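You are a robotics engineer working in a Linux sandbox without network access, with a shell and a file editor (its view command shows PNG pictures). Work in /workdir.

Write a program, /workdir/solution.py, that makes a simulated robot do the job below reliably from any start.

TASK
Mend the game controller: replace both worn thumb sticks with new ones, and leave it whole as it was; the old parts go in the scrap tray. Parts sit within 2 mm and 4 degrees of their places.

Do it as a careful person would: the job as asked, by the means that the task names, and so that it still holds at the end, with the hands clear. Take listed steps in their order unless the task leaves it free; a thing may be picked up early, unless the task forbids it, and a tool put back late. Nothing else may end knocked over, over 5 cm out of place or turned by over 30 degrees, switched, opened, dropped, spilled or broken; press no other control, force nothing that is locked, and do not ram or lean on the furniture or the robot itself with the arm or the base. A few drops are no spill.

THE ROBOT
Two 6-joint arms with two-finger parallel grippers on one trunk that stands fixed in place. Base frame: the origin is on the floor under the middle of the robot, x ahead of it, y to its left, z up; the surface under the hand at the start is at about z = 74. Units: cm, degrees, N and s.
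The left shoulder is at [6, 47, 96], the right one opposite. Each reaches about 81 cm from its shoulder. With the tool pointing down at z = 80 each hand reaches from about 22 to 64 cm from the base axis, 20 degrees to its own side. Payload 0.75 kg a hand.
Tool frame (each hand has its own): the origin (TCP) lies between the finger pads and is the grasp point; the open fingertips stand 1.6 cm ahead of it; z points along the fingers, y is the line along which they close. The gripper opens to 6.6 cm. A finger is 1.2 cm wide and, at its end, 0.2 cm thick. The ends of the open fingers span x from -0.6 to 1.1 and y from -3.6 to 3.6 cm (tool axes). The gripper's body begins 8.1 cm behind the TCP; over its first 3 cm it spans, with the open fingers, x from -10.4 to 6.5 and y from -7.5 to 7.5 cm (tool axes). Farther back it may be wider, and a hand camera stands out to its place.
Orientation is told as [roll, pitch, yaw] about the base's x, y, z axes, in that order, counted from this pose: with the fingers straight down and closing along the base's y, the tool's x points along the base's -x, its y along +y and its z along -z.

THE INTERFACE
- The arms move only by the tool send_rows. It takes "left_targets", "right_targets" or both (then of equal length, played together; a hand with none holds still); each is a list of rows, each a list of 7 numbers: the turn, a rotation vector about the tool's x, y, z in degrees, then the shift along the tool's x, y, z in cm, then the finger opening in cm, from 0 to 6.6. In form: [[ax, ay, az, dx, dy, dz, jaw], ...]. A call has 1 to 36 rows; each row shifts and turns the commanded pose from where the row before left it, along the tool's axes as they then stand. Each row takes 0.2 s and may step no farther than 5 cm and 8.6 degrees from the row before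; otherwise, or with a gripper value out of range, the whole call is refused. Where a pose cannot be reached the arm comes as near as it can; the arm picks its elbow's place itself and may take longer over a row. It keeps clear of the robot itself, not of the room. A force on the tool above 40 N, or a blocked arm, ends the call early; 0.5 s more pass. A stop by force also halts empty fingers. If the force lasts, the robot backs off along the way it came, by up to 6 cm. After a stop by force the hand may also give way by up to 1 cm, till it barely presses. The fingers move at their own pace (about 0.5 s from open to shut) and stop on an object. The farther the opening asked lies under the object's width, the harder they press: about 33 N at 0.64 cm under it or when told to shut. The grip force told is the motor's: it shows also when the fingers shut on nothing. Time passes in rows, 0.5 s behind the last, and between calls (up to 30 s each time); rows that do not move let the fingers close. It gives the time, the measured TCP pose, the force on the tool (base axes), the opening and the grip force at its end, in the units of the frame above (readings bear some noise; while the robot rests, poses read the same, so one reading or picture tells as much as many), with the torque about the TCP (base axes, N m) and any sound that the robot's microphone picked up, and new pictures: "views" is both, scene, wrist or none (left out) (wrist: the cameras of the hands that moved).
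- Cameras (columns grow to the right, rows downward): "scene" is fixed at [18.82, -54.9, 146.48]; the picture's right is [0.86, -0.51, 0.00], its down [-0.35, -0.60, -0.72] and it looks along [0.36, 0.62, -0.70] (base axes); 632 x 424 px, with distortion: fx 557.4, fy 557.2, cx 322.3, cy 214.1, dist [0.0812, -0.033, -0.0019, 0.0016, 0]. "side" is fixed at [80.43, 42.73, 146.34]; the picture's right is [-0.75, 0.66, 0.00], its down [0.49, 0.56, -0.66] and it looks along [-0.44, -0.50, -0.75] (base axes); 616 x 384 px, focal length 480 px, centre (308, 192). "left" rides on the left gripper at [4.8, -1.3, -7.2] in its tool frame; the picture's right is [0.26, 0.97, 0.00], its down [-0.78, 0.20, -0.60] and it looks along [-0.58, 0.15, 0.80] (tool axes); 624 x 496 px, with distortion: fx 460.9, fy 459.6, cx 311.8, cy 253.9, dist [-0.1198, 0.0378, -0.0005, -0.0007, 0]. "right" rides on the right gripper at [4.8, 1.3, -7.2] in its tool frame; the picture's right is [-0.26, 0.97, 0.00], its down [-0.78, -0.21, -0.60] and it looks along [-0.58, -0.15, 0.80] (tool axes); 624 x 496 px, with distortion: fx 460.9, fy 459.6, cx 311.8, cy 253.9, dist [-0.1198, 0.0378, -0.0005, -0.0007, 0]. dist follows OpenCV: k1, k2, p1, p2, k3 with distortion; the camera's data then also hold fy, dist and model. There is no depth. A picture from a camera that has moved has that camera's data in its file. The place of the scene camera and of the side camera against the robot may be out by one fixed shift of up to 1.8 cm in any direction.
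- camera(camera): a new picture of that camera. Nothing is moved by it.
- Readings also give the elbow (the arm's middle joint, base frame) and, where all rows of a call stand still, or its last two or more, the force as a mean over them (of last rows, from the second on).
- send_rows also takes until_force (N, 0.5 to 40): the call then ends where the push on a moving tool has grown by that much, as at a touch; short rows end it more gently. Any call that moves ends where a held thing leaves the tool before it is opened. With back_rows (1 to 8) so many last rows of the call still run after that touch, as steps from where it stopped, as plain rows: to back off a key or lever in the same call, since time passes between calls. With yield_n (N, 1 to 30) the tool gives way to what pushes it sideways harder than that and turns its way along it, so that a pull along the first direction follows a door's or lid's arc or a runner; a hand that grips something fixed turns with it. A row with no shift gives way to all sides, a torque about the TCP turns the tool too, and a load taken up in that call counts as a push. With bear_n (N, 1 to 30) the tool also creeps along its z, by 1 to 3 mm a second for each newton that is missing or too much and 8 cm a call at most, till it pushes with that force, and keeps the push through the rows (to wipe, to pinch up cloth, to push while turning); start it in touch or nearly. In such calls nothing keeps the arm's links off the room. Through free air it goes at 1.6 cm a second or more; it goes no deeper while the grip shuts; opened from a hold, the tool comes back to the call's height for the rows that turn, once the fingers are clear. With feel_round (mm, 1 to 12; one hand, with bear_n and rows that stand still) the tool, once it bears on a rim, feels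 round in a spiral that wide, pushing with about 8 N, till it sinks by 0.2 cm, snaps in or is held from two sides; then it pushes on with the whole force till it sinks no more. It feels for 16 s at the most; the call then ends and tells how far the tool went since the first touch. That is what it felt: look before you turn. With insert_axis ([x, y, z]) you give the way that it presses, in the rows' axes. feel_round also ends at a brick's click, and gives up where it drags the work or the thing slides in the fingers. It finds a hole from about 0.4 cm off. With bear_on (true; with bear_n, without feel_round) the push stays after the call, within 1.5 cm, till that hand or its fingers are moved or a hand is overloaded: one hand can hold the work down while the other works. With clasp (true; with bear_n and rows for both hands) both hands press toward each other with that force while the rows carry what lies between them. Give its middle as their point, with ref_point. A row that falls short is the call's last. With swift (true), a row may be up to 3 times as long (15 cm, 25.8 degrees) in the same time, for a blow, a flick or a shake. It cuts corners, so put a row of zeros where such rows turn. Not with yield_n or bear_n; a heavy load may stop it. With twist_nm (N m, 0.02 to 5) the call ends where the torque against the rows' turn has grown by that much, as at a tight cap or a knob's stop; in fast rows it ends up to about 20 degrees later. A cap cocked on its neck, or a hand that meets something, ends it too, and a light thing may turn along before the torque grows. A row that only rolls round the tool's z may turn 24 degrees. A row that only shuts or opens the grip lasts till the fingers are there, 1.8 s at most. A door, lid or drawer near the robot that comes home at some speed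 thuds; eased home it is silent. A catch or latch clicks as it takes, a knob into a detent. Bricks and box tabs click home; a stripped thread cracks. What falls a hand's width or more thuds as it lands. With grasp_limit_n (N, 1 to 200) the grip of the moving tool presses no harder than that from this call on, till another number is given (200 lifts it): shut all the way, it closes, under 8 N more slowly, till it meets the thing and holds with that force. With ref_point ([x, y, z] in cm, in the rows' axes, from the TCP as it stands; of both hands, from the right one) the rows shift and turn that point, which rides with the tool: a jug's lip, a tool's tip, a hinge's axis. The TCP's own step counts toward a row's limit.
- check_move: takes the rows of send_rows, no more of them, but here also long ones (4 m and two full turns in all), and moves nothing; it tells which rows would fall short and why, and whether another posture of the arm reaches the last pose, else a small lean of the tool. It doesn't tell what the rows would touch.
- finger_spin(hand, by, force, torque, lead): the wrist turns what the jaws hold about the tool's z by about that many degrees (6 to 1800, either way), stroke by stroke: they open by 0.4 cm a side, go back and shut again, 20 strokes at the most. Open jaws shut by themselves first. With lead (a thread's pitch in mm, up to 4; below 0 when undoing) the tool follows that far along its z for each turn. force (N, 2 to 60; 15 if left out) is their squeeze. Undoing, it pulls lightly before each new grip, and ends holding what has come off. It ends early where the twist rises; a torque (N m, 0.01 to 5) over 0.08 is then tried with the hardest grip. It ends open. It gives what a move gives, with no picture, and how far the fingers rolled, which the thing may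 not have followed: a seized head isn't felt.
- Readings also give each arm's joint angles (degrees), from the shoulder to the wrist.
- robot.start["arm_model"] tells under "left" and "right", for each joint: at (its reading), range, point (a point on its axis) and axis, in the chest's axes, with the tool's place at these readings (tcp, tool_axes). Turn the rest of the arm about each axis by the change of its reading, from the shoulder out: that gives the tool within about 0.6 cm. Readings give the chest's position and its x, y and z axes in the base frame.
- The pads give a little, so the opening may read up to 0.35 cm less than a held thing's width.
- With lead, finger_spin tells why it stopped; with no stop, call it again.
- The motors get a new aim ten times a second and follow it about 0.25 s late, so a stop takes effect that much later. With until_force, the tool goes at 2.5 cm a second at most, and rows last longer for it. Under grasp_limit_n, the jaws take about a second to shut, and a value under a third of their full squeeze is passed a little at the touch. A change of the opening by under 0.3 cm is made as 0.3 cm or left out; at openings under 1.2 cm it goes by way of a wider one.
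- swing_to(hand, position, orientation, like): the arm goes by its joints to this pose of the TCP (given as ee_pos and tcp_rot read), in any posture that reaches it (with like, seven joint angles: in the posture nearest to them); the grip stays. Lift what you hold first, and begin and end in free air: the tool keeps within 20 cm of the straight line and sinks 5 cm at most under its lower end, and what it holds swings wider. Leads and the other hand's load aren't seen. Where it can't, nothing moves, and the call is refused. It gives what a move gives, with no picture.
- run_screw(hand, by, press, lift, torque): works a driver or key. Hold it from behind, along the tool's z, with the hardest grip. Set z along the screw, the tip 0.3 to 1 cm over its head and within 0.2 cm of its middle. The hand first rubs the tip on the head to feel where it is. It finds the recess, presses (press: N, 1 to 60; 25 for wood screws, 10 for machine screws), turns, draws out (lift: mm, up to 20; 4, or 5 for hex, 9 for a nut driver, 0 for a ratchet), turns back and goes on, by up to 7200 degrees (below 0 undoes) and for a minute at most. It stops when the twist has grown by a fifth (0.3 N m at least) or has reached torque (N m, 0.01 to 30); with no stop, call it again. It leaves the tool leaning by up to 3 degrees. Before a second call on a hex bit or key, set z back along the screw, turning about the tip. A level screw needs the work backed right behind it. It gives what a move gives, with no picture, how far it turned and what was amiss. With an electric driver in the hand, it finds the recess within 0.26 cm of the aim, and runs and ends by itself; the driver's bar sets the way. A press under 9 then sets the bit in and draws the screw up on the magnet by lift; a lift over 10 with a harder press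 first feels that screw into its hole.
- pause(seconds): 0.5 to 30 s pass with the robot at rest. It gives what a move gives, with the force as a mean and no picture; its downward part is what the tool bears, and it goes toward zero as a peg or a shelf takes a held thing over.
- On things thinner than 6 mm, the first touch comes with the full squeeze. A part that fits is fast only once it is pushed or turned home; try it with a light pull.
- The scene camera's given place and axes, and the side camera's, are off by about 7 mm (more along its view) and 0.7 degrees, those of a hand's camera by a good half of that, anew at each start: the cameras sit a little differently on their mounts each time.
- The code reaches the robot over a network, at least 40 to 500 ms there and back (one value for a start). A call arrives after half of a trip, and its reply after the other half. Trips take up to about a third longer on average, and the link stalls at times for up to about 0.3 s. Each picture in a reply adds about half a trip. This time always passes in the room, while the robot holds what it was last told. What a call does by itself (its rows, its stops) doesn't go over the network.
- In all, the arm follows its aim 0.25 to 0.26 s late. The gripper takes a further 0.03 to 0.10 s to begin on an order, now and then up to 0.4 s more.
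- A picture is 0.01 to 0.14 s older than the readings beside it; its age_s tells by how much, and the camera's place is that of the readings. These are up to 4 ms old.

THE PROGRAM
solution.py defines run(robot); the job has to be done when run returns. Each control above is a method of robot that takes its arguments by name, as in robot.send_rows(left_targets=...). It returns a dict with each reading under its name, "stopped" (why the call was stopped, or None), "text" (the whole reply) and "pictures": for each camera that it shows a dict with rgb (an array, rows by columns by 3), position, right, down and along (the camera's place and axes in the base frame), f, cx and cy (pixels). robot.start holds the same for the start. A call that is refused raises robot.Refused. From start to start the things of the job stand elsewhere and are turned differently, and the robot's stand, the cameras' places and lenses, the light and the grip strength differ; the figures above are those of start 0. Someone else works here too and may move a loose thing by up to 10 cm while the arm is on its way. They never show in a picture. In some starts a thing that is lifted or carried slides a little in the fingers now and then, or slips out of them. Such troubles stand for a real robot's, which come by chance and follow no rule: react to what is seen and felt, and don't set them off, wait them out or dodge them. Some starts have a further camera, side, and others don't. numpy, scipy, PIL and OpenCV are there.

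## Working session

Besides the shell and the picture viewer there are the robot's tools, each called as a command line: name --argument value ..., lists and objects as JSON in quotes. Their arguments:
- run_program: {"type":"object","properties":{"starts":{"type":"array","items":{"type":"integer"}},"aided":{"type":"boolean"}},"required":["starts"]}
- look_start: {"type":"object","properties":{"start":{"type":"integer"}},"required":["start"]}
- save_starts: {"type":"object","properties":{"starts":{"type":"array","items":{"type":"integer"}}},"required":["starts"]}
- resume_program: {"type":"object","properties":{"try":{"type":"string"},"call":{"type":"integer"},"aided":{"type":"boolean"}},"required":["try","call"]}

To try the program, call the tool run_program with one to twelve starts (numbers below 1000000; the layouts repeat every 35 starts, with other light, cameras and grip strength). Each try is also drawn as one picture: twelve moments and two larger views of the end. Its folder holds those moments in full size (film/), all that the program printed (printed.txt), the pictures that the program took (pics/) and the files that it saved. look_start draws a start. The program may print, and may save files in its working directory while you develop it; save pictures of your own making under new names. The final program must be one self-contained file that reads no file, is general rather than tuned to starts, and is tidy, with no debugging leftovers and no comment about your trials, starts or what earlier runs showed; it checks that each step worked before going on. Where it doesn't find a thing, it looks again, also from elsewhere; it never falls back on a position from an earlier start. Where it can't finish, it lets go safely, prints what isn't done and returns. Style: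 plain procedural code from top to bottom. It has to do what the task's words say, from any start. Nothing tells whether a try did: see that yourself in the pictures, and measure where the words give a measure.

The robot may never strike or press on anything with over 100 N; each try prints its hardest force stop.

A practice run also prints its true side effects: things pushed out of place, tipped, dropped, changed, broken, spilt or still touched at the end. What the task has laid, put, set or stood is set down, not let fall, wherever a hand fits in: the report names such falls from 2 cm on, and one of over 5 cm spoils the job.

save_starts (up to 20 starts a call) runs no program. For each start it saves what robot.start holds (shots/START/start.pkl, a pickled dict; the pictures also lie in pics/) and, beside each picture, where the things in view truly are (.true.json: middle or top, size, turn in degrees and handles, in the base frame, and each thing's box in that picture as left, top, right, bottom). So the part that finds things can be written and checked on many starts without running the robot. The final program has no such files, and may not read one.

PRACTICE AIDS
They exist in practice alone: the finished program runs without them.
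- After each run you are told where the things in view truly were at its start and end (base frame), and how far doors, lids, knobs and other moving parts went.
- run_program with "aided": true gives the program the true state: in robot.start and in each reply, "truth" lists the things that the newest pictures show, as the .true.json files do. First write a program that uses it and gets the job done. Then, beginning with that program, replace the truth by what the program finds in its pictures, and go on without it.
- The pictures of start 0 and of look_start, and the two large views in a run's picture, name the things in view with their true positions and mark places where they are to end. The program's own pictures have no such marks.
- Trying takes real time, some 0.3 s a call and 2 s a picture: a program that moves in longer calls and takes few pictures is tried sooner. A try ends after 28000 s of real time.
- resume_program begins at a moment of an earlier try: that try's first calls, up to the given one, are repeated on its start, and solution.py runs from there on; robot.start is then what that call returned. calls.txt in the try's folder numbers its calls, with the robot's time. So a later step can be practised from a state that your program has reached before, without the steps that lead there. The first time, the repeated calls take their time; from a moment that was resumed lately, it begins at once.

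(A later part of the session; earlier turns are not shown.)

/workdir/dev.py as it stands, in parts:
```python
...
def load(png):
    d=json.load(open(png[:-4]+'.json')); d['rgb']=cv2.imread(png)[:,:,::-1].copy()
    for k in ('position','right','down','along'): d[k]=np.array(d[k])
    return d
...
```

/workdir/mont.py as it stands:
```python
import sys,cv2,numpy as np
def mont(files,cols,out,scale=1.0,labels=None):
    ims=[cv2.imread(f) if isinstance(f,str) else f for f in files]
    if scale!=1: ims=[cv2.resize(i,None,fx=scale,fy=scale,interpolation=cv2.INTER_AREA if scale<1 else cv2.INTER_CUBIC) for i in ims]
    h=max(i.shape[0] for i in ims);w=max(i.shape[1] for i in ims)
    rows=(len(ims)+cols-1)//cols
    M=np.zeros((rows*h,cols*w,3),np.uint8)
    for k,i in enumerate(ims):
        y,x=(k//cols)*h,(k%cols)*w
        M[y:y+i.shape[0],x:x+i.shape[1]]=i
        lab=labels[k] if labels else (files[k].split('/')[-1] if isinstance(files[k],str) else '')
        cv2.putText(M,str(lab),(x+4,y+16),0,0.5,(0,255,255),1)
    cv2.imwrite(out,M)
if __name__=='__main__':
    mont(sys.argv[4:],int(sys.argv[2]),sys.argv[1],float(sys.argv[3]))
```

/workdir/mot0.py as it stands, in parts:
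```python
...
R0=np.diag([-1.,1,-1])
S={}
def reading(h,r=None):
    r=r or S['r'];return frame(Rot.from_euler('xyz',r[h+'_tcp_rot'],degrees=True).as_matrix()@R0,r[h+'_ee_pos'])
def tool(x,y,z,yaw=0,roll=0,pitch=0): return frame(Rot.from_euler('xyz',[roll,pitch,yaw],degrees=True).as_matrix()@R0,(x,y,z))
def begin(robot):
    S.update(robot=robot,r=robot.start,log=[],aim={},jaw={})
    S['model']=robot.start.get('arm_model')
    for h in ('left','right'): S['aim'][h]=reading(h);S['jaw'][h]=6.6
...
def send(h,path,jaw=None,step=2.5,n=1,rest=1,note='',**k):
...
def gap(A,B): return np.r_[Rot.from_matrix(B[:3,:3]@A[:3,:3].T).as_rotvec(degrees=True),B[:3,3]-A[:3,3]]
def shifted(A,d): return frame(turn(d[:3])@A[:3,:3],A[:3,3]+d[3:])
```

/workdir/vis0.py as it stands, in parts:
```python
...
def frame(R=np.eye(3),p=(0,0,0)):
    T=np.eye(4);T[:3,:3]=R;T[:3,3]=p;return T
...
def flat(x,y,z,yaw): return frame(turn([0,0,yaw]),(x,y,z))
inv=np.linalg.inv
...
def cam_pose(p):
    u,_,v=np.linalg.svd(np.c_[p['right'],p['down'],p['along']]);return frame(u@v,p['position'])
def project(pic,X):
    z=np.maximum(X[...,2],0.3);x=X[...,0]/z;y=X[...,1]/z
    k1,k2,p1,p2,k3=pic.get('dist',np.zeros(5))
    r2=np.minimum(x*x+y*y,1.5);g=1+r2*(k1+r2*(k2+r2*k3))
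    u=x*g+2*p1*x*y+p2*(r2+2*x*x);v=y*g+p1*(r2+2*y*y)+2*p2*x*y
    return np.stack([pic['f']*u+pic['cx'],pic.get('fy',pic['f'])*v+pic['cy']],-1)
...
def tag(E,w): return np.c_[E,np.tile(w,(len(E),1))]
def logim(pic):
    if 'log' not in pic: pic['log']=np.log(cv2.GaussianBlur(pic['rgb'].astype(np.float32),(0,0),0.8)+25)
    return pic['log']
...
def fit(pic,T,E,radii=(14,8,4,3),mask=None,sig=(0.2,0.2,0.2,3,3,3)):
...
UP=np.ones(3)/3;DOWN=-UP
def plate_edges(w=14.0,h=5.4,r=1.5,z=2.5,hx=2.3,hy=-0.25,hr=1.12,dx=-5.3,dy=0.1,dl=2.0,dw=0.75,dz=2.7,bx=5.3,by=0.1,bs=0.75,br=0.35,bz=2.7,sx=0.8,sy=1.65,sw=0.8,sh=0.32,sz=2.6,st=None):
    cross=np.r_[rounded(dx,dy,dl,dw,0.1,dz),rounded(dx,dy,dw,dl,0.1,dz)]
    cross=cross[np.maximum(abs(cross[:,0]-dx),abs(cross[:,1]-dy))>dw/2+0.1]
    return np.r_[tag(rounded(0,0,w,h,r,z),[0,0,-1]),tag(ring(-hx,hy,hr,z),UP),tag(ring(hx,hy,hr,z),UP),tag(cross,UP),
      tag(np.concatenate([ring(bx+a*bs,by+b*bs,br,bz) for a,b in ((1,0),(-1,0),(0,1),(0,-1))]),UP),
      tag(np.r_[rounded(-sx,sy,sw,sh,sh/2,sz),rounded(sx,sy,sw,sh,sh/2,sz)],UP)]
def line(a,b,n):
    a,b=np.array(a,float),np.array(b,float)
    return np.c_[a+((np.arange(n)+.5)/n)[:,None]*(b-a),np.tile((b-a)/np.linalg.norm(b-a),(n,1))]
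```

View /workdir/v/a.png

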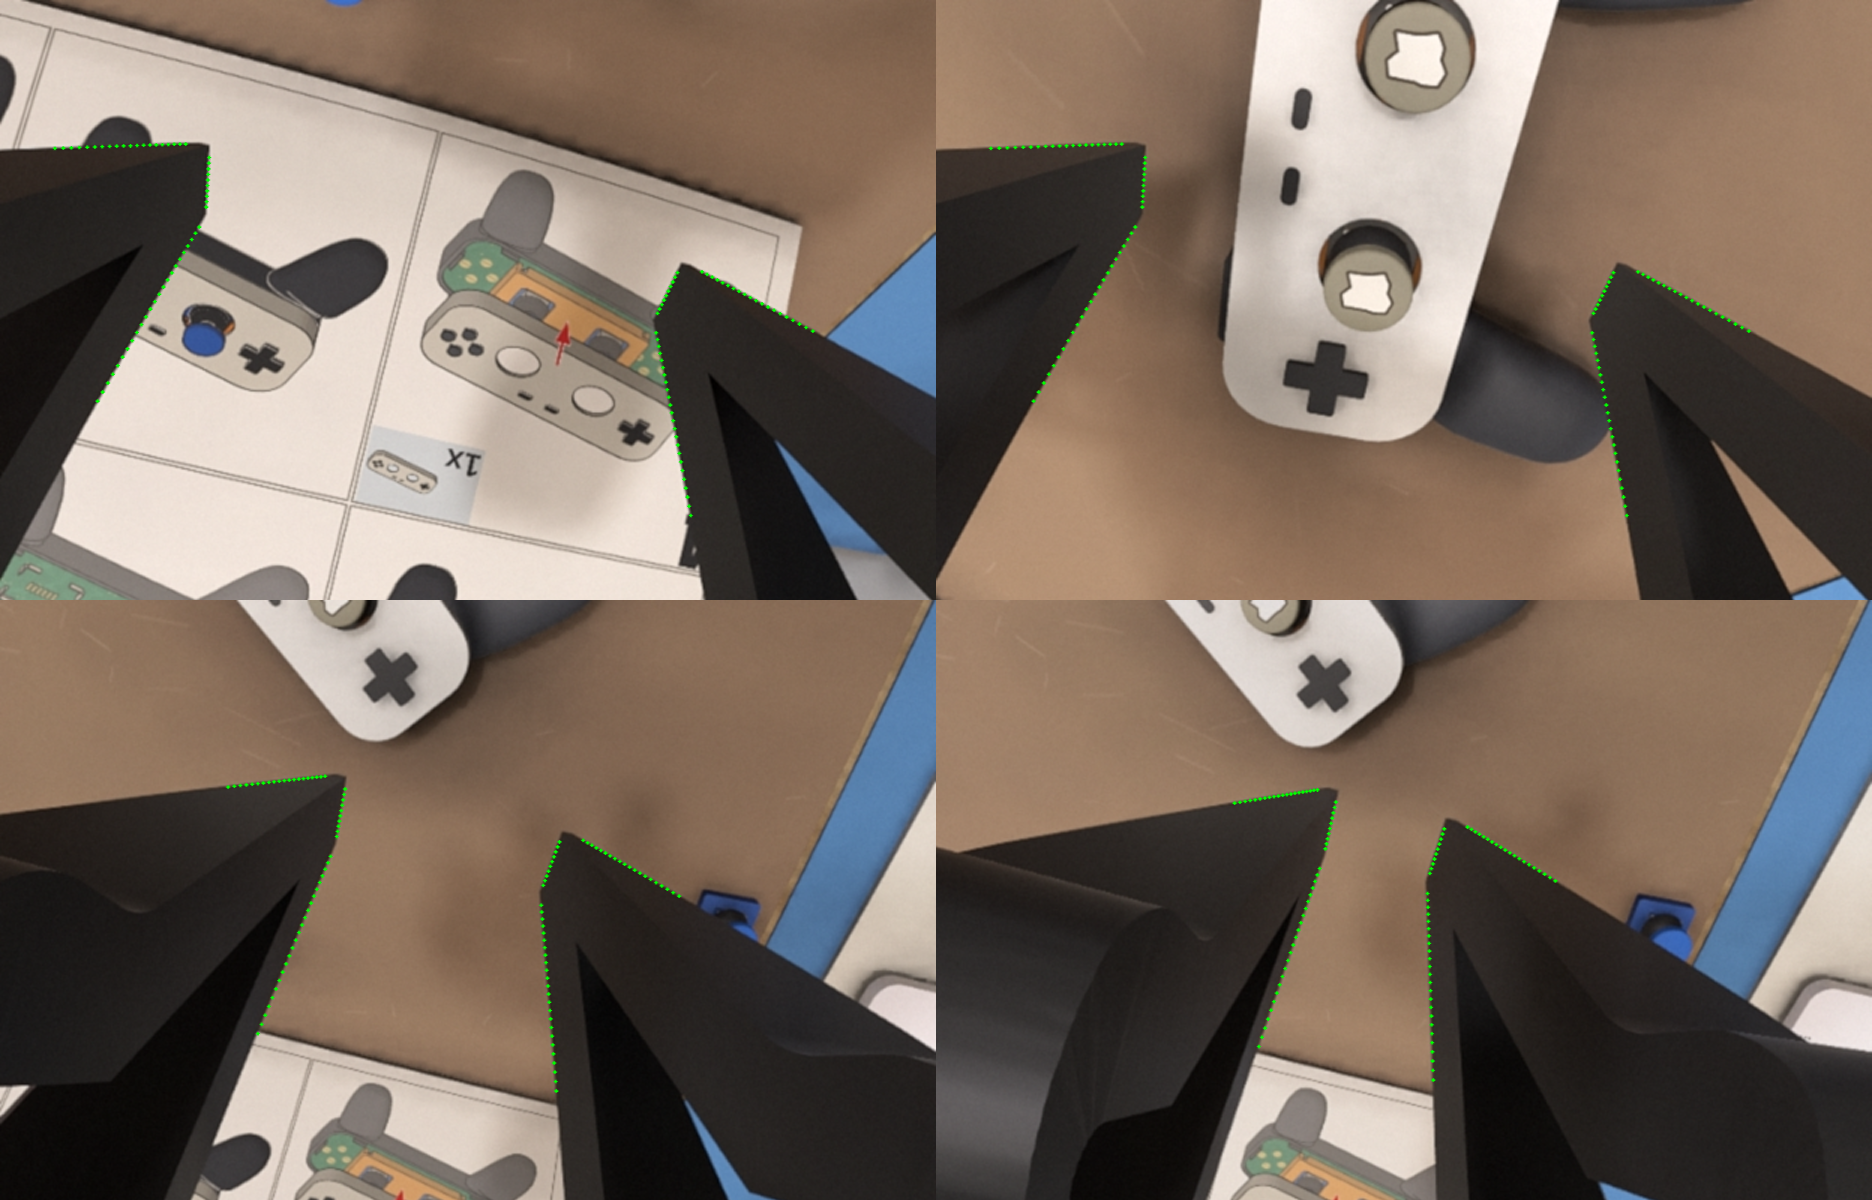

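```bash
cd /workdir; cat >> vis0.py <<'E'
def finger_edges(jaw):
    g=jaw/2;one=np.r_[line((.4,g,0),(-.4,g,0),10),line((-.545,g+.014,-.15),(-1.522,g+.282,-3),24),line((.905,g+1.054,-2),(.514,g+.246,-.1),20)]
    return tag(np.r_[one,one*[1,-1,1,-1,1,-1]],UP)
def scan(pic,Ts,E,blur):
    "edge score of each pose"
    g=cv2.GaussianBlur(logim(pic),(0,0),blur)
    gx=cv2.Sobel(g,-1,1,0,scale=blur/8);gy=cv2.Sobel(g,-1,0,1,scale=blur/8)
    Ts=np.array(Ts);P=np.einsum('kij,nj->kni',Ts[:,:3,:3],E[:,:3])+Ts[:,None,:3,3]
    uv=project(pic,P);t=project(pic,P+0.01*np.einsum('kij,nj->kni',Ts[:,:3,:3],E[:,3:6]))-uv
    t/=np.linalg.norm(t,axis=2,keepdims=True)+1e-12;uv=uv.astype(np.float32)
    a,b=(np.einsum('knc,nc->kn',cv2.remap(i,uv[...,0],uv[...,1],cv2.INTER_LINEAR),E[:,6:9]) for i in (gx,gy))
    d=b*t[...,0]-a*t[...,1];o=np.abs(a*t[...,0]+b*t[...,1])
    return np.mean(np.clip((d-o)/0.1,-0.3,1),1)
def find_fingers(pic,Ttool,jaw):
    T0=inv(cam_pose(pic))@Ttool;E=finger_edges(jaw)
    g=np.arange(-1.2,1.21,0.15)
    Ts=[T0@frame(p=(x+0.5,y,z+1.6)) for x in g for y in g for z in g]
    T=Ts[int(np.argmax(scan(pic,Ts,E[::3],3.5)))]
    return fit(pic,T,E,(10,6,3,3),sig=(0.003,0.003,0.003,1,1,1))
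E
cat > t5.py <<'E'
from dev import *
exec(open('vis0.py').read());exec(open('mot0.py').read())
np.set_printoptions(suppress=True,linewidth=200,precision=2)
A={'left':[],'right':[]}
for s in range(40):
    st=pickle.load(open(f'shots/{s}/start.pkl','rb'));o=[]
    for h in A:
        p=st['pictures'][h];T,i=find_fingers(p,reading(h,st),st[h+'_gripper_width'])
        F=inv(reading(h,st))@cam_pose(p)@T;A[h].append(F[:3,3])
        o+=[F[:3,3],i['good'].sum(),i['rms'].round(2),(inv(reading(h,st))@cam_pose(p))[:3,3],p['f'],p['rgb'].shape[:2]]
    print(s,*o)
for h in A:print(np.mean(A[h],0),np.std(A[h],0))
E
python3 t5.py
```

```text
0 [ 0.92 -0.65  1.51] 108 0.22 [ 4.91 -1.4  -7.25] 460.9 (496, 624) [0.16 0.09 1.23] 108 0.21 [ 4.77  1.24 -7.26] 460.9 (496, 624)
1 [0.36 0.47 1.89] 107 0.21 [ 4.72 -1.15 -7.26] 460.9 (496, 624) [0.25 0.14 1.78] 108 0.22 [ 4.9   1.32 -7.26] 460.9 (496, 624)
2 [0.06 0.09 1.71] 108 0.16 [ 4.82 -1.15 -7.24] 460.9 (496, 624) [ 0.23 -0.22  1.57] 108 0.2 [ 4.87  1.27 -7.25] 460.9 (496, 624)
3 [-0.11  0.02  1.66] 108 0.15 [ 4.91 -1.17 -7.26] 460.9 (496, 624) [ 0.72 -0.24  1.18] 105 0.26 [ 4.86  1.25 -7.27] 460.9 (496, 624)
4 [ 0.48 -0.14  1.98] 107 0.16 [ 4.94 -1.38 -7.28] 460.9 (496, 624) [ 0.17 -0.15  1.09] 108 0.17 [ 4.75  1.25 -7.26] 460.9 (496, 624)
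5 [ 0.84 -0.24  1.8 ] 108 0.18 [ 4.88 -1.43 -7.21] 460.9 (496, 624) [0.89 0.08 1.48] 108 0.16 [ 4.78  1.27 -7.25] 460.9 (496, 624)
6 [-0.27  0.62  1.95] 108 0.17 [ 4.98 -1.25 -7.21] 460.9 (496, 624) [ 0.47 -0.05  1.38] 107 0.2 [ 4.83  1.21 -7.25] 460.9 (496, 624)
7 [ 0.26 -0.09  1.38] 108 0.18 [ 4.86 -1.36 -7.21] 460.9 (496, 624) [0.32 0.16 1.11] 107 0.15 [ 4.76  1.28 -7.28] 460.9 (496, 624)
8 [0.65 0.03 1.66] 108 0.19 [ 4.89 -1.42 -7.24] 460.9 (496, 624) [ 0.15 -0.47  1.56] 108 0.16 [ 4.77  1.27 -7.25] 460.9 (496, 624)
9 [ 0.48 -0.08  1.04] 105 0.27 [ 4.85 -1.41 -7.25] 460.9 (496, 624) [0.57 0.02 1.3 ] 104 0.16 [ 4.79  1.27 -7.25] 460.9 (496, 624)
10 [-0.01  0.05  1.64] 107 0.14 [ 4.7  -1.29 -7.25] 460.9 (496, 624) [ 0.41 -0.19  1.57] 101 0.17 [ 4.84  1.38 -7.25] 460.9 (496, 624)
11 [-0.01  0.15  1.93] 104 0.19 [ 4.69 -1.26 -7.24] 460.9 (496, 624) [ 0.28 -0.11  2.01] 106 0.19 [ 4.86  1.35 -7.24] 460.9 (496, 624)
12 [ 0.85 -0.19  1.34] 104 0.33 [ 4.75 -1.17 -7.23] 460.9 (496, 624) [0.4  0.15 1.98] 108 0.16 [ 4.89  1.29 -7.23] 460.9 (496, 624)
13 [0.9  0.14 1.11] 107 0.19 [ 4.72 -1.18 -7.26] 460.9 (496, 624) [0.86 0.05 1.88] 108 0.15 [ 4.92  1.31 -7.25] 460.9 (496, 624)
14 [0.11 0.08 2.15] 106 0.24 [ 4.73 -1.19 -7.22] 460.9 (496, 624) [-0.09 -0.02  1.84] 108 0.18 [ 4.86  1.31 -7.24] 460.9 (496, 624)
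15 [0.46 0.42 1.7 ] 106 0.17 [ 4.73 -1.28 -7.26] 460.9 (496, 624) [0.34 0.28 1.32] 107 0.16 [ 4.82  1.33 -7.24] 460.9 (496, 624)
16 [0.57 0.1  0.98] 105 0.15 [ 4.96 -1.21 -7.24] 460.9 (496, 624) [ 0.47 -0.17  2.14] 108 0.09 [ 4.85  1.23 -7.27] 460.9 (496, 624)
17 [1.27 0.21 1.  ] 102 0.32 [ 4.94 -1.26 -7.19] 460.9 (496, 624) [0.29 0.32 1.33] 107 0.19 [ 4.84  1.22 -7.25] 460.9 (496, 624)
18 [ 0.99 -0.39  1.18] 108 0.24 [ 4.93 -1.42 -7.25] 460.9 (496, 624) [0.73 0.25 0.61] 99 0.29 [ 4.73  1.25 -7.23] 460.9 (496, 624)
19 [-0.29 -0.19  1.84] 106 0.18 [ 4.7  -1.33 -7.23] 460.9 (496, 624) [-0.26  0.35  1.93] 108 0.22 [ 4.82  1.35 -7.24] 460.9 (496, 624)
20 [ 0.14 -0.06  1.6 ] 108 0.19 [ 4.91 -1.39 -7.25] 460.9 (496, 624) [0.35 0.11 1.27] 107 0.25 [ 4.78  1.23 -7.24] 460.9 (496, 624)
21 [ 0.29 -0.06  1.62] 105 0.21 [ 4.72 -1.37 -7.24] 460.9 (496, 624) [0.46 0.21 1.07] 108 0.16 [ 4.8   1.33 -7.25] 460.9 (496, 624)
22 [-0.21  0.02  1.56] 108 0.2 [ 4.64 -1.25 -7.25] 460.9 (496, 624) [0.82 0.28 0.89] 108 0.17 [ 4.88  1.35 -7.25] 460.9 (496, 624)
23 [ 0.54 -0.2   1.44] 108 0.2 [ 4.94 -1.18 -7.23] 460.9 (496, 624) [ 0.15 -0.23  1.81] 107 0.21 [ 4.88  1.2  -7.24] 460.9 (496, 624)
24 [ 0.11 -0.17  1.01] 108 0.13 [ 4.8  -1.39 -7.25] 460.9 (496, 624) [ 0.16 -0.5   1.71] 108 0.18 [ 4.76  1.29 -7.24] 460.9 (496, 624)
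25 [0.84 0.03 0.85] 108 0.26 [ 4.82 -1.14 -7.25] 460.9 (496, 624) [ 0.77 -0.12  1.86] 108 0.18 [ 4.88  1.24 -7.25] 460.9 (496, 624)
26 [ 0.77 -0.22  1.2 ] 107 0.17 [ 4.71 -1.31 -7.26] 460.9 (496, 624) [0.52 0.01 1.48] 104 0.27 [ 4.85  1.32 -7.24] 460.9 (496, 624)
27 [ 0.5  -0.12  0.86] 108 0.23 [ 4.72 -1.26 -7.23] 460.9 (496, 624) [-0.18 -0.29  2.32] 108 0.15 [ 4.87  1.29 -7.23] 460.9 (496, 624)
28 [0.55 0.13 1.41] 108 0.12 [ 4.92 -1.33 -7.24] 460.9 (496, 624) [ 0.09 -0.35  2.28] 108 0.14 [ 4.83  1.24 -7.24] 460.9 (496, 624)
29 [ 0.33 -0.06  2.21] 103 0.21 [ 4.97 -1.28 -7.27] 460.9 (496, 624) [0.36 0.11 2.13] 108 0.16 [ 4.8   1.24 -7.2 ] 460.9 (496, 624)
30 [-0.21 -0.23  1.62] 108 0.12 [ 4.99 -1.27 -7.26] 460.9 (496, 624) [ 0.58 -0.23  1.62] 108 0.19 [ 4.81  1.2  -7.27] 460.9 (496, 624)
31 [ 0.37 -0.21  1.85] 108 0.29 [ 4.89 -1.14 -7.25] 460.9 (496, 624) [0.37 0.17 1.9 ] 108 0.1 [ 4.9   1.22 -7.23] 460.9 (496, 624)
32 [0.24 0.16 1.27] 108 0.17 [ 4.72 -1.3  -7.24] 460.9 (496, 624) [0.16 0.34 1.6 ] 108 0.17 [ 4.85  1.28 -7.26] 460.9 (496, 624)
33 [-0.18  0.46  1.93] 108 0.26 [ 4.85 -1.19 -7.26] 460.9 (496, 624) [ 0.1  -0.    2.03] 104 0.2 [ 4.9   1.29 -7.25] 460.9 (496, 624)
34 [1.03 0.49 0.48] 108 0.14 [ 4.95 -1.25 -7.26] 460.9 (496, 624) [ 0.28 -0.06  1.5 ] 108 0.15 [ 4.82  1.21 -7.23] 460.9 (496, 624)
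35 [0.06 0.04 1.17] 106 0.16 [ 4.71 -1.26 -7.26] 460.9 (496, 624) [ 0.87 -0.13  1.88] 107 0.25 [ 4.85  1.32 -7.24] 460.9 (496, 624)
36 [-0.43  0.07  1.82] 108 0.27 [ 5.   -1.24 -7.22] 460.9 (496, 624) [ 0.35 -0.03  1.73] 108 0.12 [ 4.82  1.21 -7.27] 460.9 (496, 624)
37 [-0.01  0.42  1.67] 108 0.15 [ 4.84 -1.14 -7.24] 460.9 (496, 624) [0.67 0.06 1.16] 107 0.29 [ 4.9   1.28 -7.26] 460.9 (496, 624)
38 [-0.11 -0.08  1.76] 105 0.12 [ 4.82 -1.15 -7.23] 460.9 (496, 624) [ 0.91 -0.13  1.28] 108 0.19 [ 4.88  1.26 -7.23] 460.9 (496, 624)
39 [0.42 0.26 1.93] 108 0.09 [ 4.95 -1.26 -7.23] 460.9 (496, 624) [0.48 0.03 1.44] 108 0.15 [ 4.83  1.21 -7.24] 460.9 (496, 624)
[0.34 0.03 1.52] [0.42 0.25 0.39]
[ 0.39 -0.01  1.58] [0.29 0.21 0.39]
```

```bash
cd /workdir; cat >> mot0.py <<'E'
TIP=frame(p=(0.36,0,1.55))
def hand(h): return reading(h)@TIP
def calib(h,pic):
    T,i=find_fingers(pic,reading(h),S['r'][h+'_gripper_width']);S.setdefault('camf',{})[h]=T;print('fingers',i['good'].sum())
def cam(h): return hand(h)@inv(S['camf'][h])
def snap(h): 
    S['r']=S['robot'].camera(camera=h) if 0 else S['r']
    return S['robot'].camera(camera=h)['pictures'][h]
def show(T): return str(T[:3,3].round(2))+str(Rot.from_matrix(T[:3,:3]).as_euler('xyz',degrees=True).round(1))
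def goto(h,F,**k): return send(h,F@inv(TIP),**k)
def settle(h,F,tol=0.08,n=4,gain=1.0,**k):
    for i in range(n):
        d=gap(reading(h),F@inv(TIP))
        if np.linalg.norm(d[3:])<tol and np.linalg.norm(d[:3])<0.8:break
        send(h,shifted(S['aim'][h],d*gain),note='settle %s'%d[3:].round(2),**k)
def truth(r,*names):
    for t in r.get('truth',[]):
        if any(n in t['name'] for n in names): print('   TRUTH',t['name'],t.get('centre'),t['yaw'],t.get('tilt'),t.get('foot_top_z'))
def grip_frame(x,y,z,yaw): return tool(x,y,z,yaw)
E
cat > e1.py <<'E'
def look(h,W,E,radii=(25,14,8,4,3)):
    p=snap(h);T,i=fit(p,inv(cam(h))@W,E,radii);W=cam(h)@T
    print('  look',show(W),i['good'].sum(),i['vis'].sum(),'hand in obj',show(inv(W)@hand(h)@frame(R0)))
    return W
def run(robot):
    begin(robot);h='left'
    for a in ('left','right'): calib(a,robot.start['pictures'][a])
    E=plate_edges();W=flat(41.8,7.4,74,-131)
    goto(h,W@tool(0,0,7,180))
    W=look(h,W,E,(30,20,14,8,4,3))
    goto(h,W@tool(0,0,5,180));settle(h,W@tool(0,0,5,180))
    W=look(h,W,E)
    settle(h,W@tool(0,0,3,180))
    W=look(h,W,E)
    settle(h,W@tool(0,0,1.65,180))
    W=look(h,W,E)
    r=send(h,S['aim'][h],jaw=0,rest=4,note='grip',views='both');truth(r,'game','face')
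    W=look(h,W,E)
    for k in range(6):
        r=send(h,shifted(S['aim'][h],np.array([0,0,0,0,0,0.6])),note='lift',views='both');truth(r,'game','face')
E
cat vis0.py mot0.py e1.py > solution.py
```

```text
(no output)
```

run_program --starts '[0]' --aided true

```text
start 0: the program ran to its end; ended at 25 s after 26 calls; force stops 0; side effects: gc body is still touched; gc face is still touched; gc worn0 does not stay where it was left; gc worn1 does not stay where it was left; gc body does not stay where it was left; picture: runs/005_start0/film.png
truly, at the start (base frame, cm): game controller middle [40.0, 9.0, 75.1], turned -131.0 degrees; new thumb stick middle [52.6, 27.0, 75.3], turned -88.0 degrees; new thumb stick middle [59.1, 6.4, 75.3], turned -71.0 degrees; stick retainer middle [41.6, 7.6, 75.7], turned -131.0 degrees; controller faceplate middle [41.8, 7.4, 76.1], turned -131.0 degrees; worn thumb stick middle [43.1, 9.4, 76.6], turned -131.0 degrees; worn thumb stick middle [40.1, 5.9, 76.6], turned -131.0 degrees; scrap top [53.8, -22.0, 74.4], turned -90.0 degrees; phone frame middle [37.6, 41.0, 75.4], turned -90.0 degrees; flat battery middle [46.8, 41.0, 75.4], turned -90.0 degrees; large parts rest middle [46.8, 41.0, 74.9], turned -90.0 degrees; phone back shell middle [56.0, 41.0, 75.5], turned -90.0 degrees; scrap tray middle [53.8, -22.0, 75.4], turned -90.0 degrees
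truly, at the end (base frame, cm): game controller middle [39.3, 9.7, 77.3], turned -131.0 degrees; new thumb stick middle [52.6, 27.0, 75.3], turned -88.0 degrees; new thumb stick middle [59.1, 6.4, 75.3], turned -71.0 degrees; stick retainer middle [40.9, 8.3, 77.9], turned -131.0 degrees; controller faceplate middle [41.1, 8.1, 78.3], turned -131.0 degrees; worn thumb stick middle [42.4, 10.0, 78.7], turned -131.0 degrees; worn thumb stick middle [39.4, 6.5, 78.7], turned -131.0 degrees; scrap top [53.8, -22.0, 74.4], turned -90.0 degrees; controller leaflet middle [73.4, 2.6, 87.3], turned -94.0 degrees; scrap tray middle [53.8, -22.0, 75.4], turned -90.0 degrees; phone frame middle [37.6, 41.0, 75.4], turned -90.0 degrees; flat battery middle [46.8, 41.0, 75.4], turned -90.0 degrees; large parts rest middle [46.8, 41.0, 74.9], turned -90.0 degrees; phone back shell middle [56.0, 41.0, 75.5], turned -90.0 degrees
4.6, 50.8] F [-2.0, 2.1, 1.6] jaw 6.59 0.0 t 13.4  
12 settle [-0.09  0.11 -0.18] left aim [41.88  7.59 76.72] at [42.16, 7.54, 77.01] [-0.5, -4.5, 50.8] F [-4.1, 4.6, 2.6] jaw 6.59 0.1 t 14.4  
13 settle [0.04 0.07 0.1 ] left aim [41.92  7.67 76.82] at [42.15, 7.55, 76.76] [-0.8, -4.4, 50.7] F [3.7, -4.9, 0.0] jaw 6.59 0.0 t 15.4  
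14 settle [0.05 0.06 0.35] left aim [41.97  7.73 77.18] at [42.02, 7.78, 76.73] [-0.1, -4.7, 50.6] F [2.0, -0.9, -1.4] jaw 6.59 0.1 t 16.3  
  look [42.06  7.39 73.83][   0.9    4.4 -129.3] 164 236 hand in obj [-0.15 -0.25  1.32][  0.8  -0.3 179.9]
15 grip left aim [41.97  7.73 77.18] at [41.99, 7.8, 76.82] [0.0, -4.7, 50.6] F [3.7, -4.6, -0.8] jaw 5.29 32.9 t 18.3  ['heard: pop']
   TRUTH game controller [39.7, 9.2, 75.1] -131.0 1 [73.9, 76.2]
   TRUTH controller faceplate [41.6, 7.6, 76.1] -131.0 0 [75.5, 76.8]
  look [41.83  7.59 73.91][   0.6    4.5 -129.3] 168 237 hand in obj [-0.14  0.01  1.33][  0.6  -0.2 179.9]
16 lift left aim [41.97  7.73 77.78] at [41.96, 7.83, 76.83] [0.0, -4.8, 50.6] F [5.4, -5.6, -4.2] jaw 5.29 32.8 t 19.5  
   TRUTH game controller [39.7, 9.2, 75.1] -131.0 1 [73.9, 76.2]
   TRUTH controller faceplate [41.6, 7.6, 76.1] -131.0 0 [75.5, 76.8]
17 lift left aim [41.97  7.73 78.38] at [41.89, 7.97, 77.05] [0.4, -4.9, 50.6] F [8.2, -8.6, -5.7] jaw 5.29 32.6 t 20.6  
   TRUTH game controller [39.6, 9.4, 75.3] -131.0 0 [74.2, 76.4]
   TRUTH controller faceplate [41.5, 7.8, 76.3] -131.0 0 [75.6, 77.0]
18 lift left aim [41.97  7.73 78.98] at [41.7, 8.15, 77.33] [1.2, -5.0, 50.7] F [2.3, -3.5, -5.8] jaw 5.29 32.7 t 21.6  
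   TRUTH game controller [39.4, 9.6, 75.6] -131.0 1 [74.5, 76.8]
   TRUTH controller faceplate [41.2, 8.0, 76.6] -131.0 1 [75.9, 77.4]
19 lift left aim [41.97  7.73 79.58] at [41.66, 8.2, 77.92] [1.3, -5.0, 50.7] F [0.6, -1.1, -5.8] jaw 5.29 32.8 t 22.7  
   TRUTH game controller [39.3, 9.6, 76.2] -131.0 1 [75.1, 77.4]
   TRUTH controller faceplate [41.2, 8.0, 77.2] -131.0 1 [76.5, 77.9]
20 lift left aim [41.97  7.73 80.18] at [41.59, 8.28, 78.4] [1.6, -5.1, 50.8] F [-1.2, 1.0, -6.6] jaw 5.29 33.3 t 23.8  
   TRUTH game controller [39.2, 9.7, 76.7] -131.0 1 [75.5, 77.9]
   TRUTH controller faceplate [41.1, 8.1, 77.7] -131.0 2 [76.9, 78.4]
21 lift left aim [41.97  7.73 80.78] at [41.6, 8.25, 78.95] [1.6, -5.1, 50.8] F [-0.9, 1.1, -6.9] jaw 5.29 33.0 t 24.9  
   TRUTH game controller [39.3, 9.7, 77.3] -131.0 1 [76.1, 78.4]
   TRUTH controller faceplate [41.1, 8.1, 78.3] -131.0 2 [77.5, 79.0]
```

```bash
cd /workdir; d=runs/005_start0; head -24 $d/printed.txt; ls $d/pics/*.png | tr '\n' ' '; python3 mont.py v/a.png 3 1 $(ls $d/pics/*left.png | sed -n '5,6p;$p')  $(ls $d/pics/*scene.png | sed -n '2p;$p') $(ls $d/pics/*side.png | sed -n '$p')
```

```text
fingers 108
fingers 108
1  left aim [42.04  7.67 82.55] at [42.09, 8.05, 82.57] [0.4, 0.1, 48.8] F [-7.3, 8.1, 1.2] jaw 6.59 0.1 t 3.1  
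  look [42.33  7.91 73.78][ 1.000e-01  4.300e+00 -1.288e+02] 171 225 hand in obj [-0.14 -0.29  7.26][  0.3   4.4 177.6]
2  left aim [42.24  7.81 80.33] at [42.27, 7.99, 80.61] [-0.1, -4.2, 51.2] F [-3.7, 4.0, 1.9] jaw 6.59 0.0 t 4.3  
3 settle [-0.03 -0.18 -0.28] left aim [42.22  7.64 80.06] at [42.24, 7.93, 80.19] [0.4, -4.5, 51.2] F [-5.8, 7.2, 0.8] jaw 6.59 0.0 t 5.3  
4 settle [ 0.   -0.12  0.14] left aim [42.22  7.52 80.2 ] at [42.33, 7.79, 80.19] [0.0, -4.5, 51.2] F [-3.8, 4.3, 0.1] jaw 6.59 0.0 t 6.3  
5 settle [-0.09  0.02  0.14] left aim [42.13  7.55 80.34] at [42.31, 7.74, 80.2] [-0.1, -4.5, 51.2] F [-4.1, 5.4, 0.0] jaw 6.59 0.2 t 7.2  
6 settle [-0.07  0.07  0.13] left aim [42.07  7.62 80.48] at [42.23, 7.63, 80.19] [-0.1, -4.2, 51.4] F [1.8, -3.2, 0.5] jaw 6.59 0.1 t 8.2  
  look [42.28  7.63 73.88][   0.5    4.5 -129. ] 162 229 hand in obj [-0.1   0.01  4.75][   0.4    0.3 -179.6]
7 settle [ 0.02  0.02 -1.75] left aim [42.08  7.64 78.73] at [42.43, 7.51, 79.21] [-1.3, -4.2, 51.1] F [0.0, 0.6, 1.7] jaw 6.59 0.0 t 9.3  
8 settle [-0.18  0.14 -0.77] left aim [41.9   7.79 77.96] at [42.3, 7.72, 78.41] [-0.5, -4.4, 51.0] F [-1.1, 1.1, 2.6] jaw 6.59 0.1 t 10.3  
9 settle [-0.05 -0.07  0.03] left aim [41.85  7.72 77.99] at [42.26, 7.76, 78.37] [-0.4, -4.4, 51.0] F [-2.3, 3.8, 1.8] jaw 6.59 0.0 t 11.3  
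10 settle [-0.01 -0.11  0.07] left aim [41.84  7.62 78.06] at [42.07, 7.75, 78.28] [0.0, -4.7, 50.9] F [-5.8, 6.6, 2.5] jaw 6.59 0.1 t 12.3  
  look [42.16  7.5  73.9 ][   0.7    4.5 -129.2] 163 233 hand in obj [-0.12 -0.19  2.81][   0.7   -0.2 -179.9]
11 settle [ 0.13 -0.14 -1.17] left aim [41.97  7.48 76.9 ] at [42.29, 7.5, 77.29] [-1.0, -4.6, 50.8] F [-2.0, 2.1, 1.6] jaw 6.59 0.0 t 13.4  
12 settle [-0.09  0.11 -0.18] left aim [41.88  7.59 76.72] at [42.16, 7.54, 77.01] [-0.5, -4.5, 50.8] F [-4.1, 4.6, 2.6] jaw 6.59 0.1 t 14.4  
13 settle [0.04 0.07 0.1 ] left aim [41.92  7.67 76.82] at [42.15, 7.55, 76.76] [-0.8, -4.4, 50.7] F [3.7, -4.9, 0.0] jaw 6.59 0.0 t 15.4  
14 settle [0.05 0.06 0.35] left aim [41.97  7.73 77.18] at [42.02, 7.78, 76.73] [-0.1, -4.7, 50.6] F [2.0, -0.9, -1.4] jaw 6.59 0.1 t 16.3  
  look [42.06  7.39 73.83][   0.9    4.4 -129.3] 164 236 hand in obj [-0.15 -0.25  1.32][  0.8  -0.3 179.9]
15 grip left aim [41.97  7.73 77.18] at [41.99, 7.8, 76.82] [0.0, -4.7, 50.6] F [3.7, -4.6, -0.8] jaw 5.29 32.9 t 18.3  ['heard: pop']
   TRUTH game controller [39.7, 9.2, 75.1] -131.0 1 [73.9, 76.2]
   TRUTH controller faceplate [41.6, 7.6, 76.1] -131.0 0 [75.5, 76.8]
  look [41.83  7.59 73.91][   0.6    4.5 -129.3] 168 237 hand in obj [-0.14  0.01  1.33][  0.6  -0.2 179.9]
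runs/005_start0/pics/000_left.png runs/005_start0/pics/000_right.png runs/005_start0/pics/000_scene.png runs/005_start0/pics/000_side.png runs/005_start0/pics/002_left.png runs/005_start0/pics/009_left.png runs/005_start0/pics/015_left.png runs/005_start0/pics/021_left.png runs/005_start0/pics/022_left.png runs/005_start0/pics/022_scene.png runs/005_start0/pics/023_left.png runs/005_start0/pics/024_left.png runs/005_start0/pics/024_scene.png runs/005_start0/pics/025_left.png runs/005_start0/pics/025_scene.png runs/005_start0/pics/026_left.png runs/005_start0/pics/026_scene.png runs/005_start0/pics/027_left.png runs/005_start0/pics/027_scene.png runs/005_start0/pics/028_left.png runs/005_start0/pics/028_scene.png runs/005_start0/pics/029_left.png runs/005_start0/pics/029_scene.png 
```

View /workdir/v/a.png

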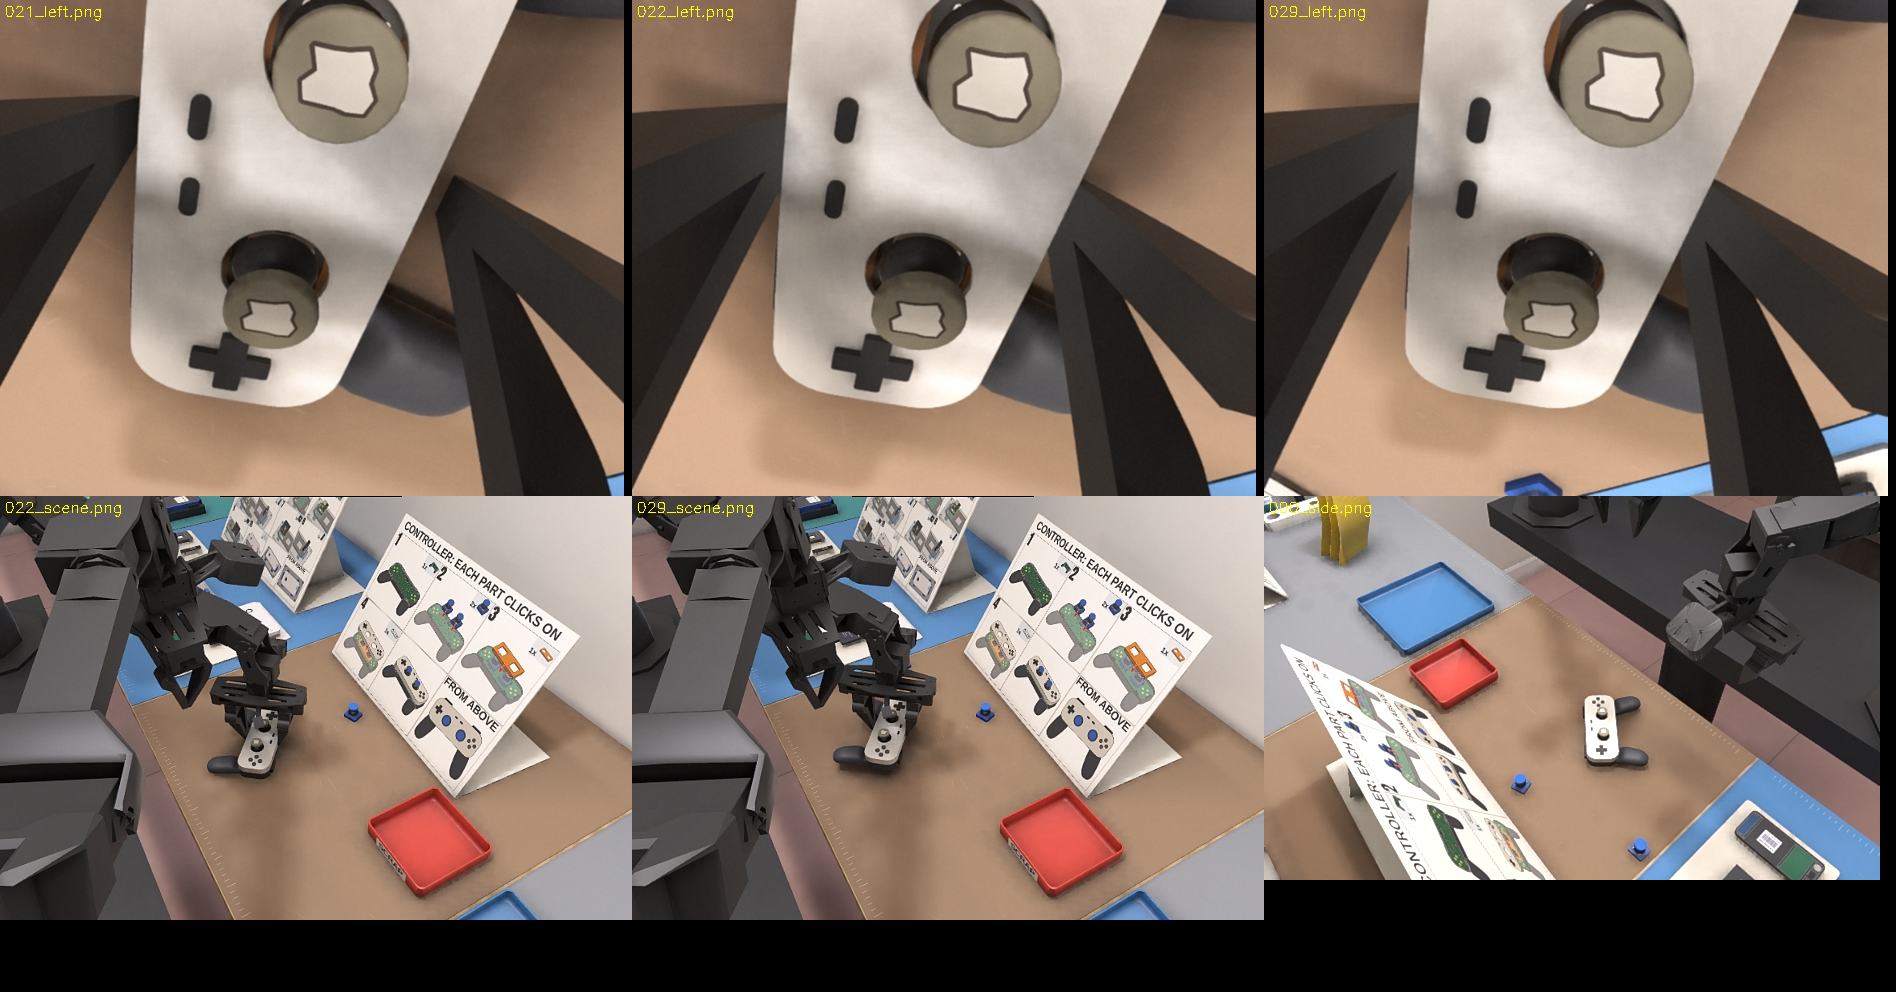

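```bash
cd /workdir; cat > e1.py <<'E'
def look(h,W,E,radii=(25,14,8,4,3)):
    p=snap(h);T,i=fit(p,inv(cam(h))@W,E,radii);W=cam(h)@T
    print('  look',show(W),i['good'].sum(),i['vis'].sum(),'hand in obj',show(inv(W)@hand(h)@frame(R0)))
    return W
def up(h,dz,**k): return send(h,shifted(S['aim'][h],np.array([0,0,0,0,0,dz])),**k)
def run(robot):
    begin(robot);h='left'
    for a in ('left','right'): calib(a,robot.start['pictures'][a])
    E=plate_edges();W=flat(41.8,7.4,74,-131)
    goto(h,W@tool(0,0,7,180))
    W=look(h,W,E,(30,20,14,8,4,3))
    goto(h,W@tool(0,0,4.5,180))
    for k in range(5):send(h,S['aim'][h],note='still')
    settle(h,W@tool(0,0,4,180),n=1)
    W=look(h,W,E)
    for k in range(3):
        r=up(h,-0.5,n=3)
    settle(h,W@tool(0,0,1.9,180),gain=0.7)
    W=look(h,W,E)
    r=send(h,S['aim'][h],jaw=0,rest=8,note='grip',grasp_limit_n=10);truth(r,'game','face')
    r=send(h,S['aim'][h],jaw=0,rest=4,note='grip',grasp_limit_n=20);truth(r,'game','face')
    r=send(h,S['aim'][h],jaw=0,rest=4,note='grip',grasp_limit_n=200,views='wrist');truth(r,'game','face')
    W=look(h,W,E)
    for k in range(6):
        r=up(h,0.6,note='lift',views='wrist');truth(r,'game','face')
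E
cat vis0.py mot0.py e1.py > solution.py
```

```text
(no output)
```

run_program --starts '[0]' --aided true

```text
start 0: the program ran to its end; ended at 31 s after 27 calls; force stops 0; side effects: gc face is still touched; picture: runs/006_start0/film.png
truly, at the start (base frame, cm): game controller middle [40.0, 9.0, 75.1], turned -131.0 degrees; new thumb stick middle [52.6, 27.0, 75.3], turned -88.0 degrees; new thumb stick middle [59.1, 6.4, 75.3], turned -71.0 degrees; stick retainer middle [41.6, 7.6, 75.7], turned -131.0 degrees; controller faceplate middle [41.8, 7.4, 76.1], turned -131.0 degrees; worn thumb stick middle [43.1, 9.4, 76.6], turned -131.0 degrees; worn thumb stick middle [40.1, 5.9, 76.6], turned -131.0 degrees; scrap top [53.8, -22.0, 74.4], turned -90.0 degrees; phone frame middle [37.6, 41.0, 75.4], turned -90.0 degrees; flat battery middle [46.8, 41.0, 75.4], turned -90.0 degrees; large parts rest middle [46.8, 41.0, 74.9], turned -90.0 degrees; phone back shell middle [56.0, 41.0, 75.5], turned -90.0 degrees; scrap tray middle [53.8, -22.0, 75.4], turned -90.0 degrees
truly, at the end (base frame, cm): game controller middle [39.2, 9.7, 76.8], turned -131.0 degrees; new thumb stick middle [52.6, 27.0, 75.3], turned -88.0 degrees; new thumb stick middle [59.1, 6.4, 75.3], turned -71.0 degrees; stick retainer middle [40.8, 8.3, 77.3], turned -131.0 degrees; controller faceplate middle [41.0, 8.1, 77.7], turned -131.0 degrees; worn thumb stick middle [42.3, 10.0, 78.2], turned -131.0 degrees; worn thumb stick middle [39.3, 6.6, 78.2], turned -131.0 degrees; scrap top [53.8, -22.0, 74.4], turned -90.0 degrees; controller leaflet middle [73.4, 2.6, 87.3], turned -94.0 degrees; phone frame middle [37.6, 41.0, 75.4], turned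 -90.0 degrees; scrap tray middle [53.8, -22.0, 75.4], turned -90.0 degrees; flat battery middle [46.8, 41.0, 75.4], turned -90.0 degrees; large parts rest middle [46.8, 41.0, 74.9], turned -90.0 degrees; phone back shell middle [56.0, 41.0, 75.5], turned -90.0 degrees
.3] 159 235 hand in obj [-0.17 -0.03  1.84][ 5.000e-01 -1.000e-01 -1.796e+02]
15 grip left aim [41.83  7.65 76.93] at [42.09, 7.64, 77.15] [-0.4, -4.5, 50.9] F [-0.2, 1.0, 3.7] jaw 5.36 8.7 t 21.2  
   TRUTH game controller [39.9, 9.1, 75.1] -131.0 0 [74.0, 76.1]
   TRUTH controller faceplate [41.7, 7.5, 76.1] -131.0 0 [75.4, 76.7]
16 grip left aim [41.83  7.65 76.93] at [42.09, 7.64, 77.15] [-0.4, -4.5, 50.9] F [-0.6, 1.7, 3.9] jaw 5.33 19.2 t 22.8  
   TRUTH game controller [39.9, 9.1, 75.1] -131.0 0 [74.0, 76.1]
   TRUTH controller faceplate [41.7, 7.5, 76.1] -131.0 0 [75.4, 76.7]
17 grip left aim [41.83  7.65 76.93] at [42.09, 7.64, 77.14] [-0.4, -4.5, 50.9] F [-0.7, 0.9, 3.5] jaw 5.33 32.0 t 24.4  
   TRUTH game controller [39.9, 9.0, 75.1] -131.0 0 [74.0, 76.1]
   TRUTH controller faceplate [41.7, 7.5, 76.1] -131.0 0 [75.4, 76.7]
  look [41.98  7.46 73.85][   0.9    4.5 -129.2] 160 237 hand in obj [-0.1   0.01  1.71][   0.5   -0.  -179.9]
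18 lift left aim [41.83  7.65 77.53] at [42.05, 7.68, 77.15] [-0.2, -4.5, 50.9] F [0.6, -0.5, 0.5] jaw 5.33 32.2 t 25.6  
   TRUTH game controller [39.8, 9.1, 75.1] -131.0 0 [74.0, 76.2]
   TRUTH controller faceplate [41.7, 7.5, 76.1] -131.0 0 [75.4, 76.7]
19 lift left aim [41.83  7.65 78.13] at [41.86, 7.88, 77.18] [0.6, -4.6, 50.9] F [1.9, -2.8, -2.3] jaw 5.33 32.8 t 26.6  
   TRUTH game controller [39.6, 9.3, 75.1] -131.0 1 [74.0, 76.3]
   TRUTH controller faceplate [41.5, 7.7, 76.1] -131.0 1 [75.4, 76.8]
20 lift left aim [41.83  7.65 78.73] at [41.67, 8.08, 77.22] [1.4, -4.8, 50.9] F [2.1, -2.7, -4.7] jaw 5.33 32.6 t 27.6  
   TRUTH game controller [39.4, 9.5, 75.2] -131.0 2 [74.0, 76.5]
   TRUTH controller faceplate [41.2, 7.9, 76.1] -131.0 2 [75.4, 76.9]
21 lift left aim [41.83  7.65 79.33] at [41.63, 8.12, 77.69] [1.5, -4.8, 51.0] F [3.9, -3.1, -5.8] jaw 5.33 32.5 t 28.6  
   TRUTH game controller [39.3, 9.6, 75.7] -131.0 2 [74.5, 77.0]
   TRUTH controller faceplate [41.2, 8.0, 76.6] -131.0 2 [75.9, 77.4]
22 lift left aim [41.83  7.65 79.93] at [41.61, 8.15, 78.3] [1.5, -4.8, 51.0] F [3.0, -4.0, -6.5] jaw 5.33 32.2 t 29.7  
   TRUTH game controller [39.3, 9.6, 76.3] -131.0 2 [75.1, 77.6]
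   TRUTH controller faceplate [41.2, 8.0, 77.2] -131.0 2 [76.5, 78.0]
23 lift left aim [41.83  7.65 80.53] at [41.49, 8.3, 78.74] [2.1, -5.0, 50.8] F [-0.9, -0.6, -6.3] jaw 5.33 32.6 t 30.7  
   TRUTH game controller [39.2, 9.7, 76.8] -131.0 3 [75.4, 78.1]
   TRUTH controller faceplate [41.0, 8.1, 77.7] -131.0 3 [76.9, 78.4]
```

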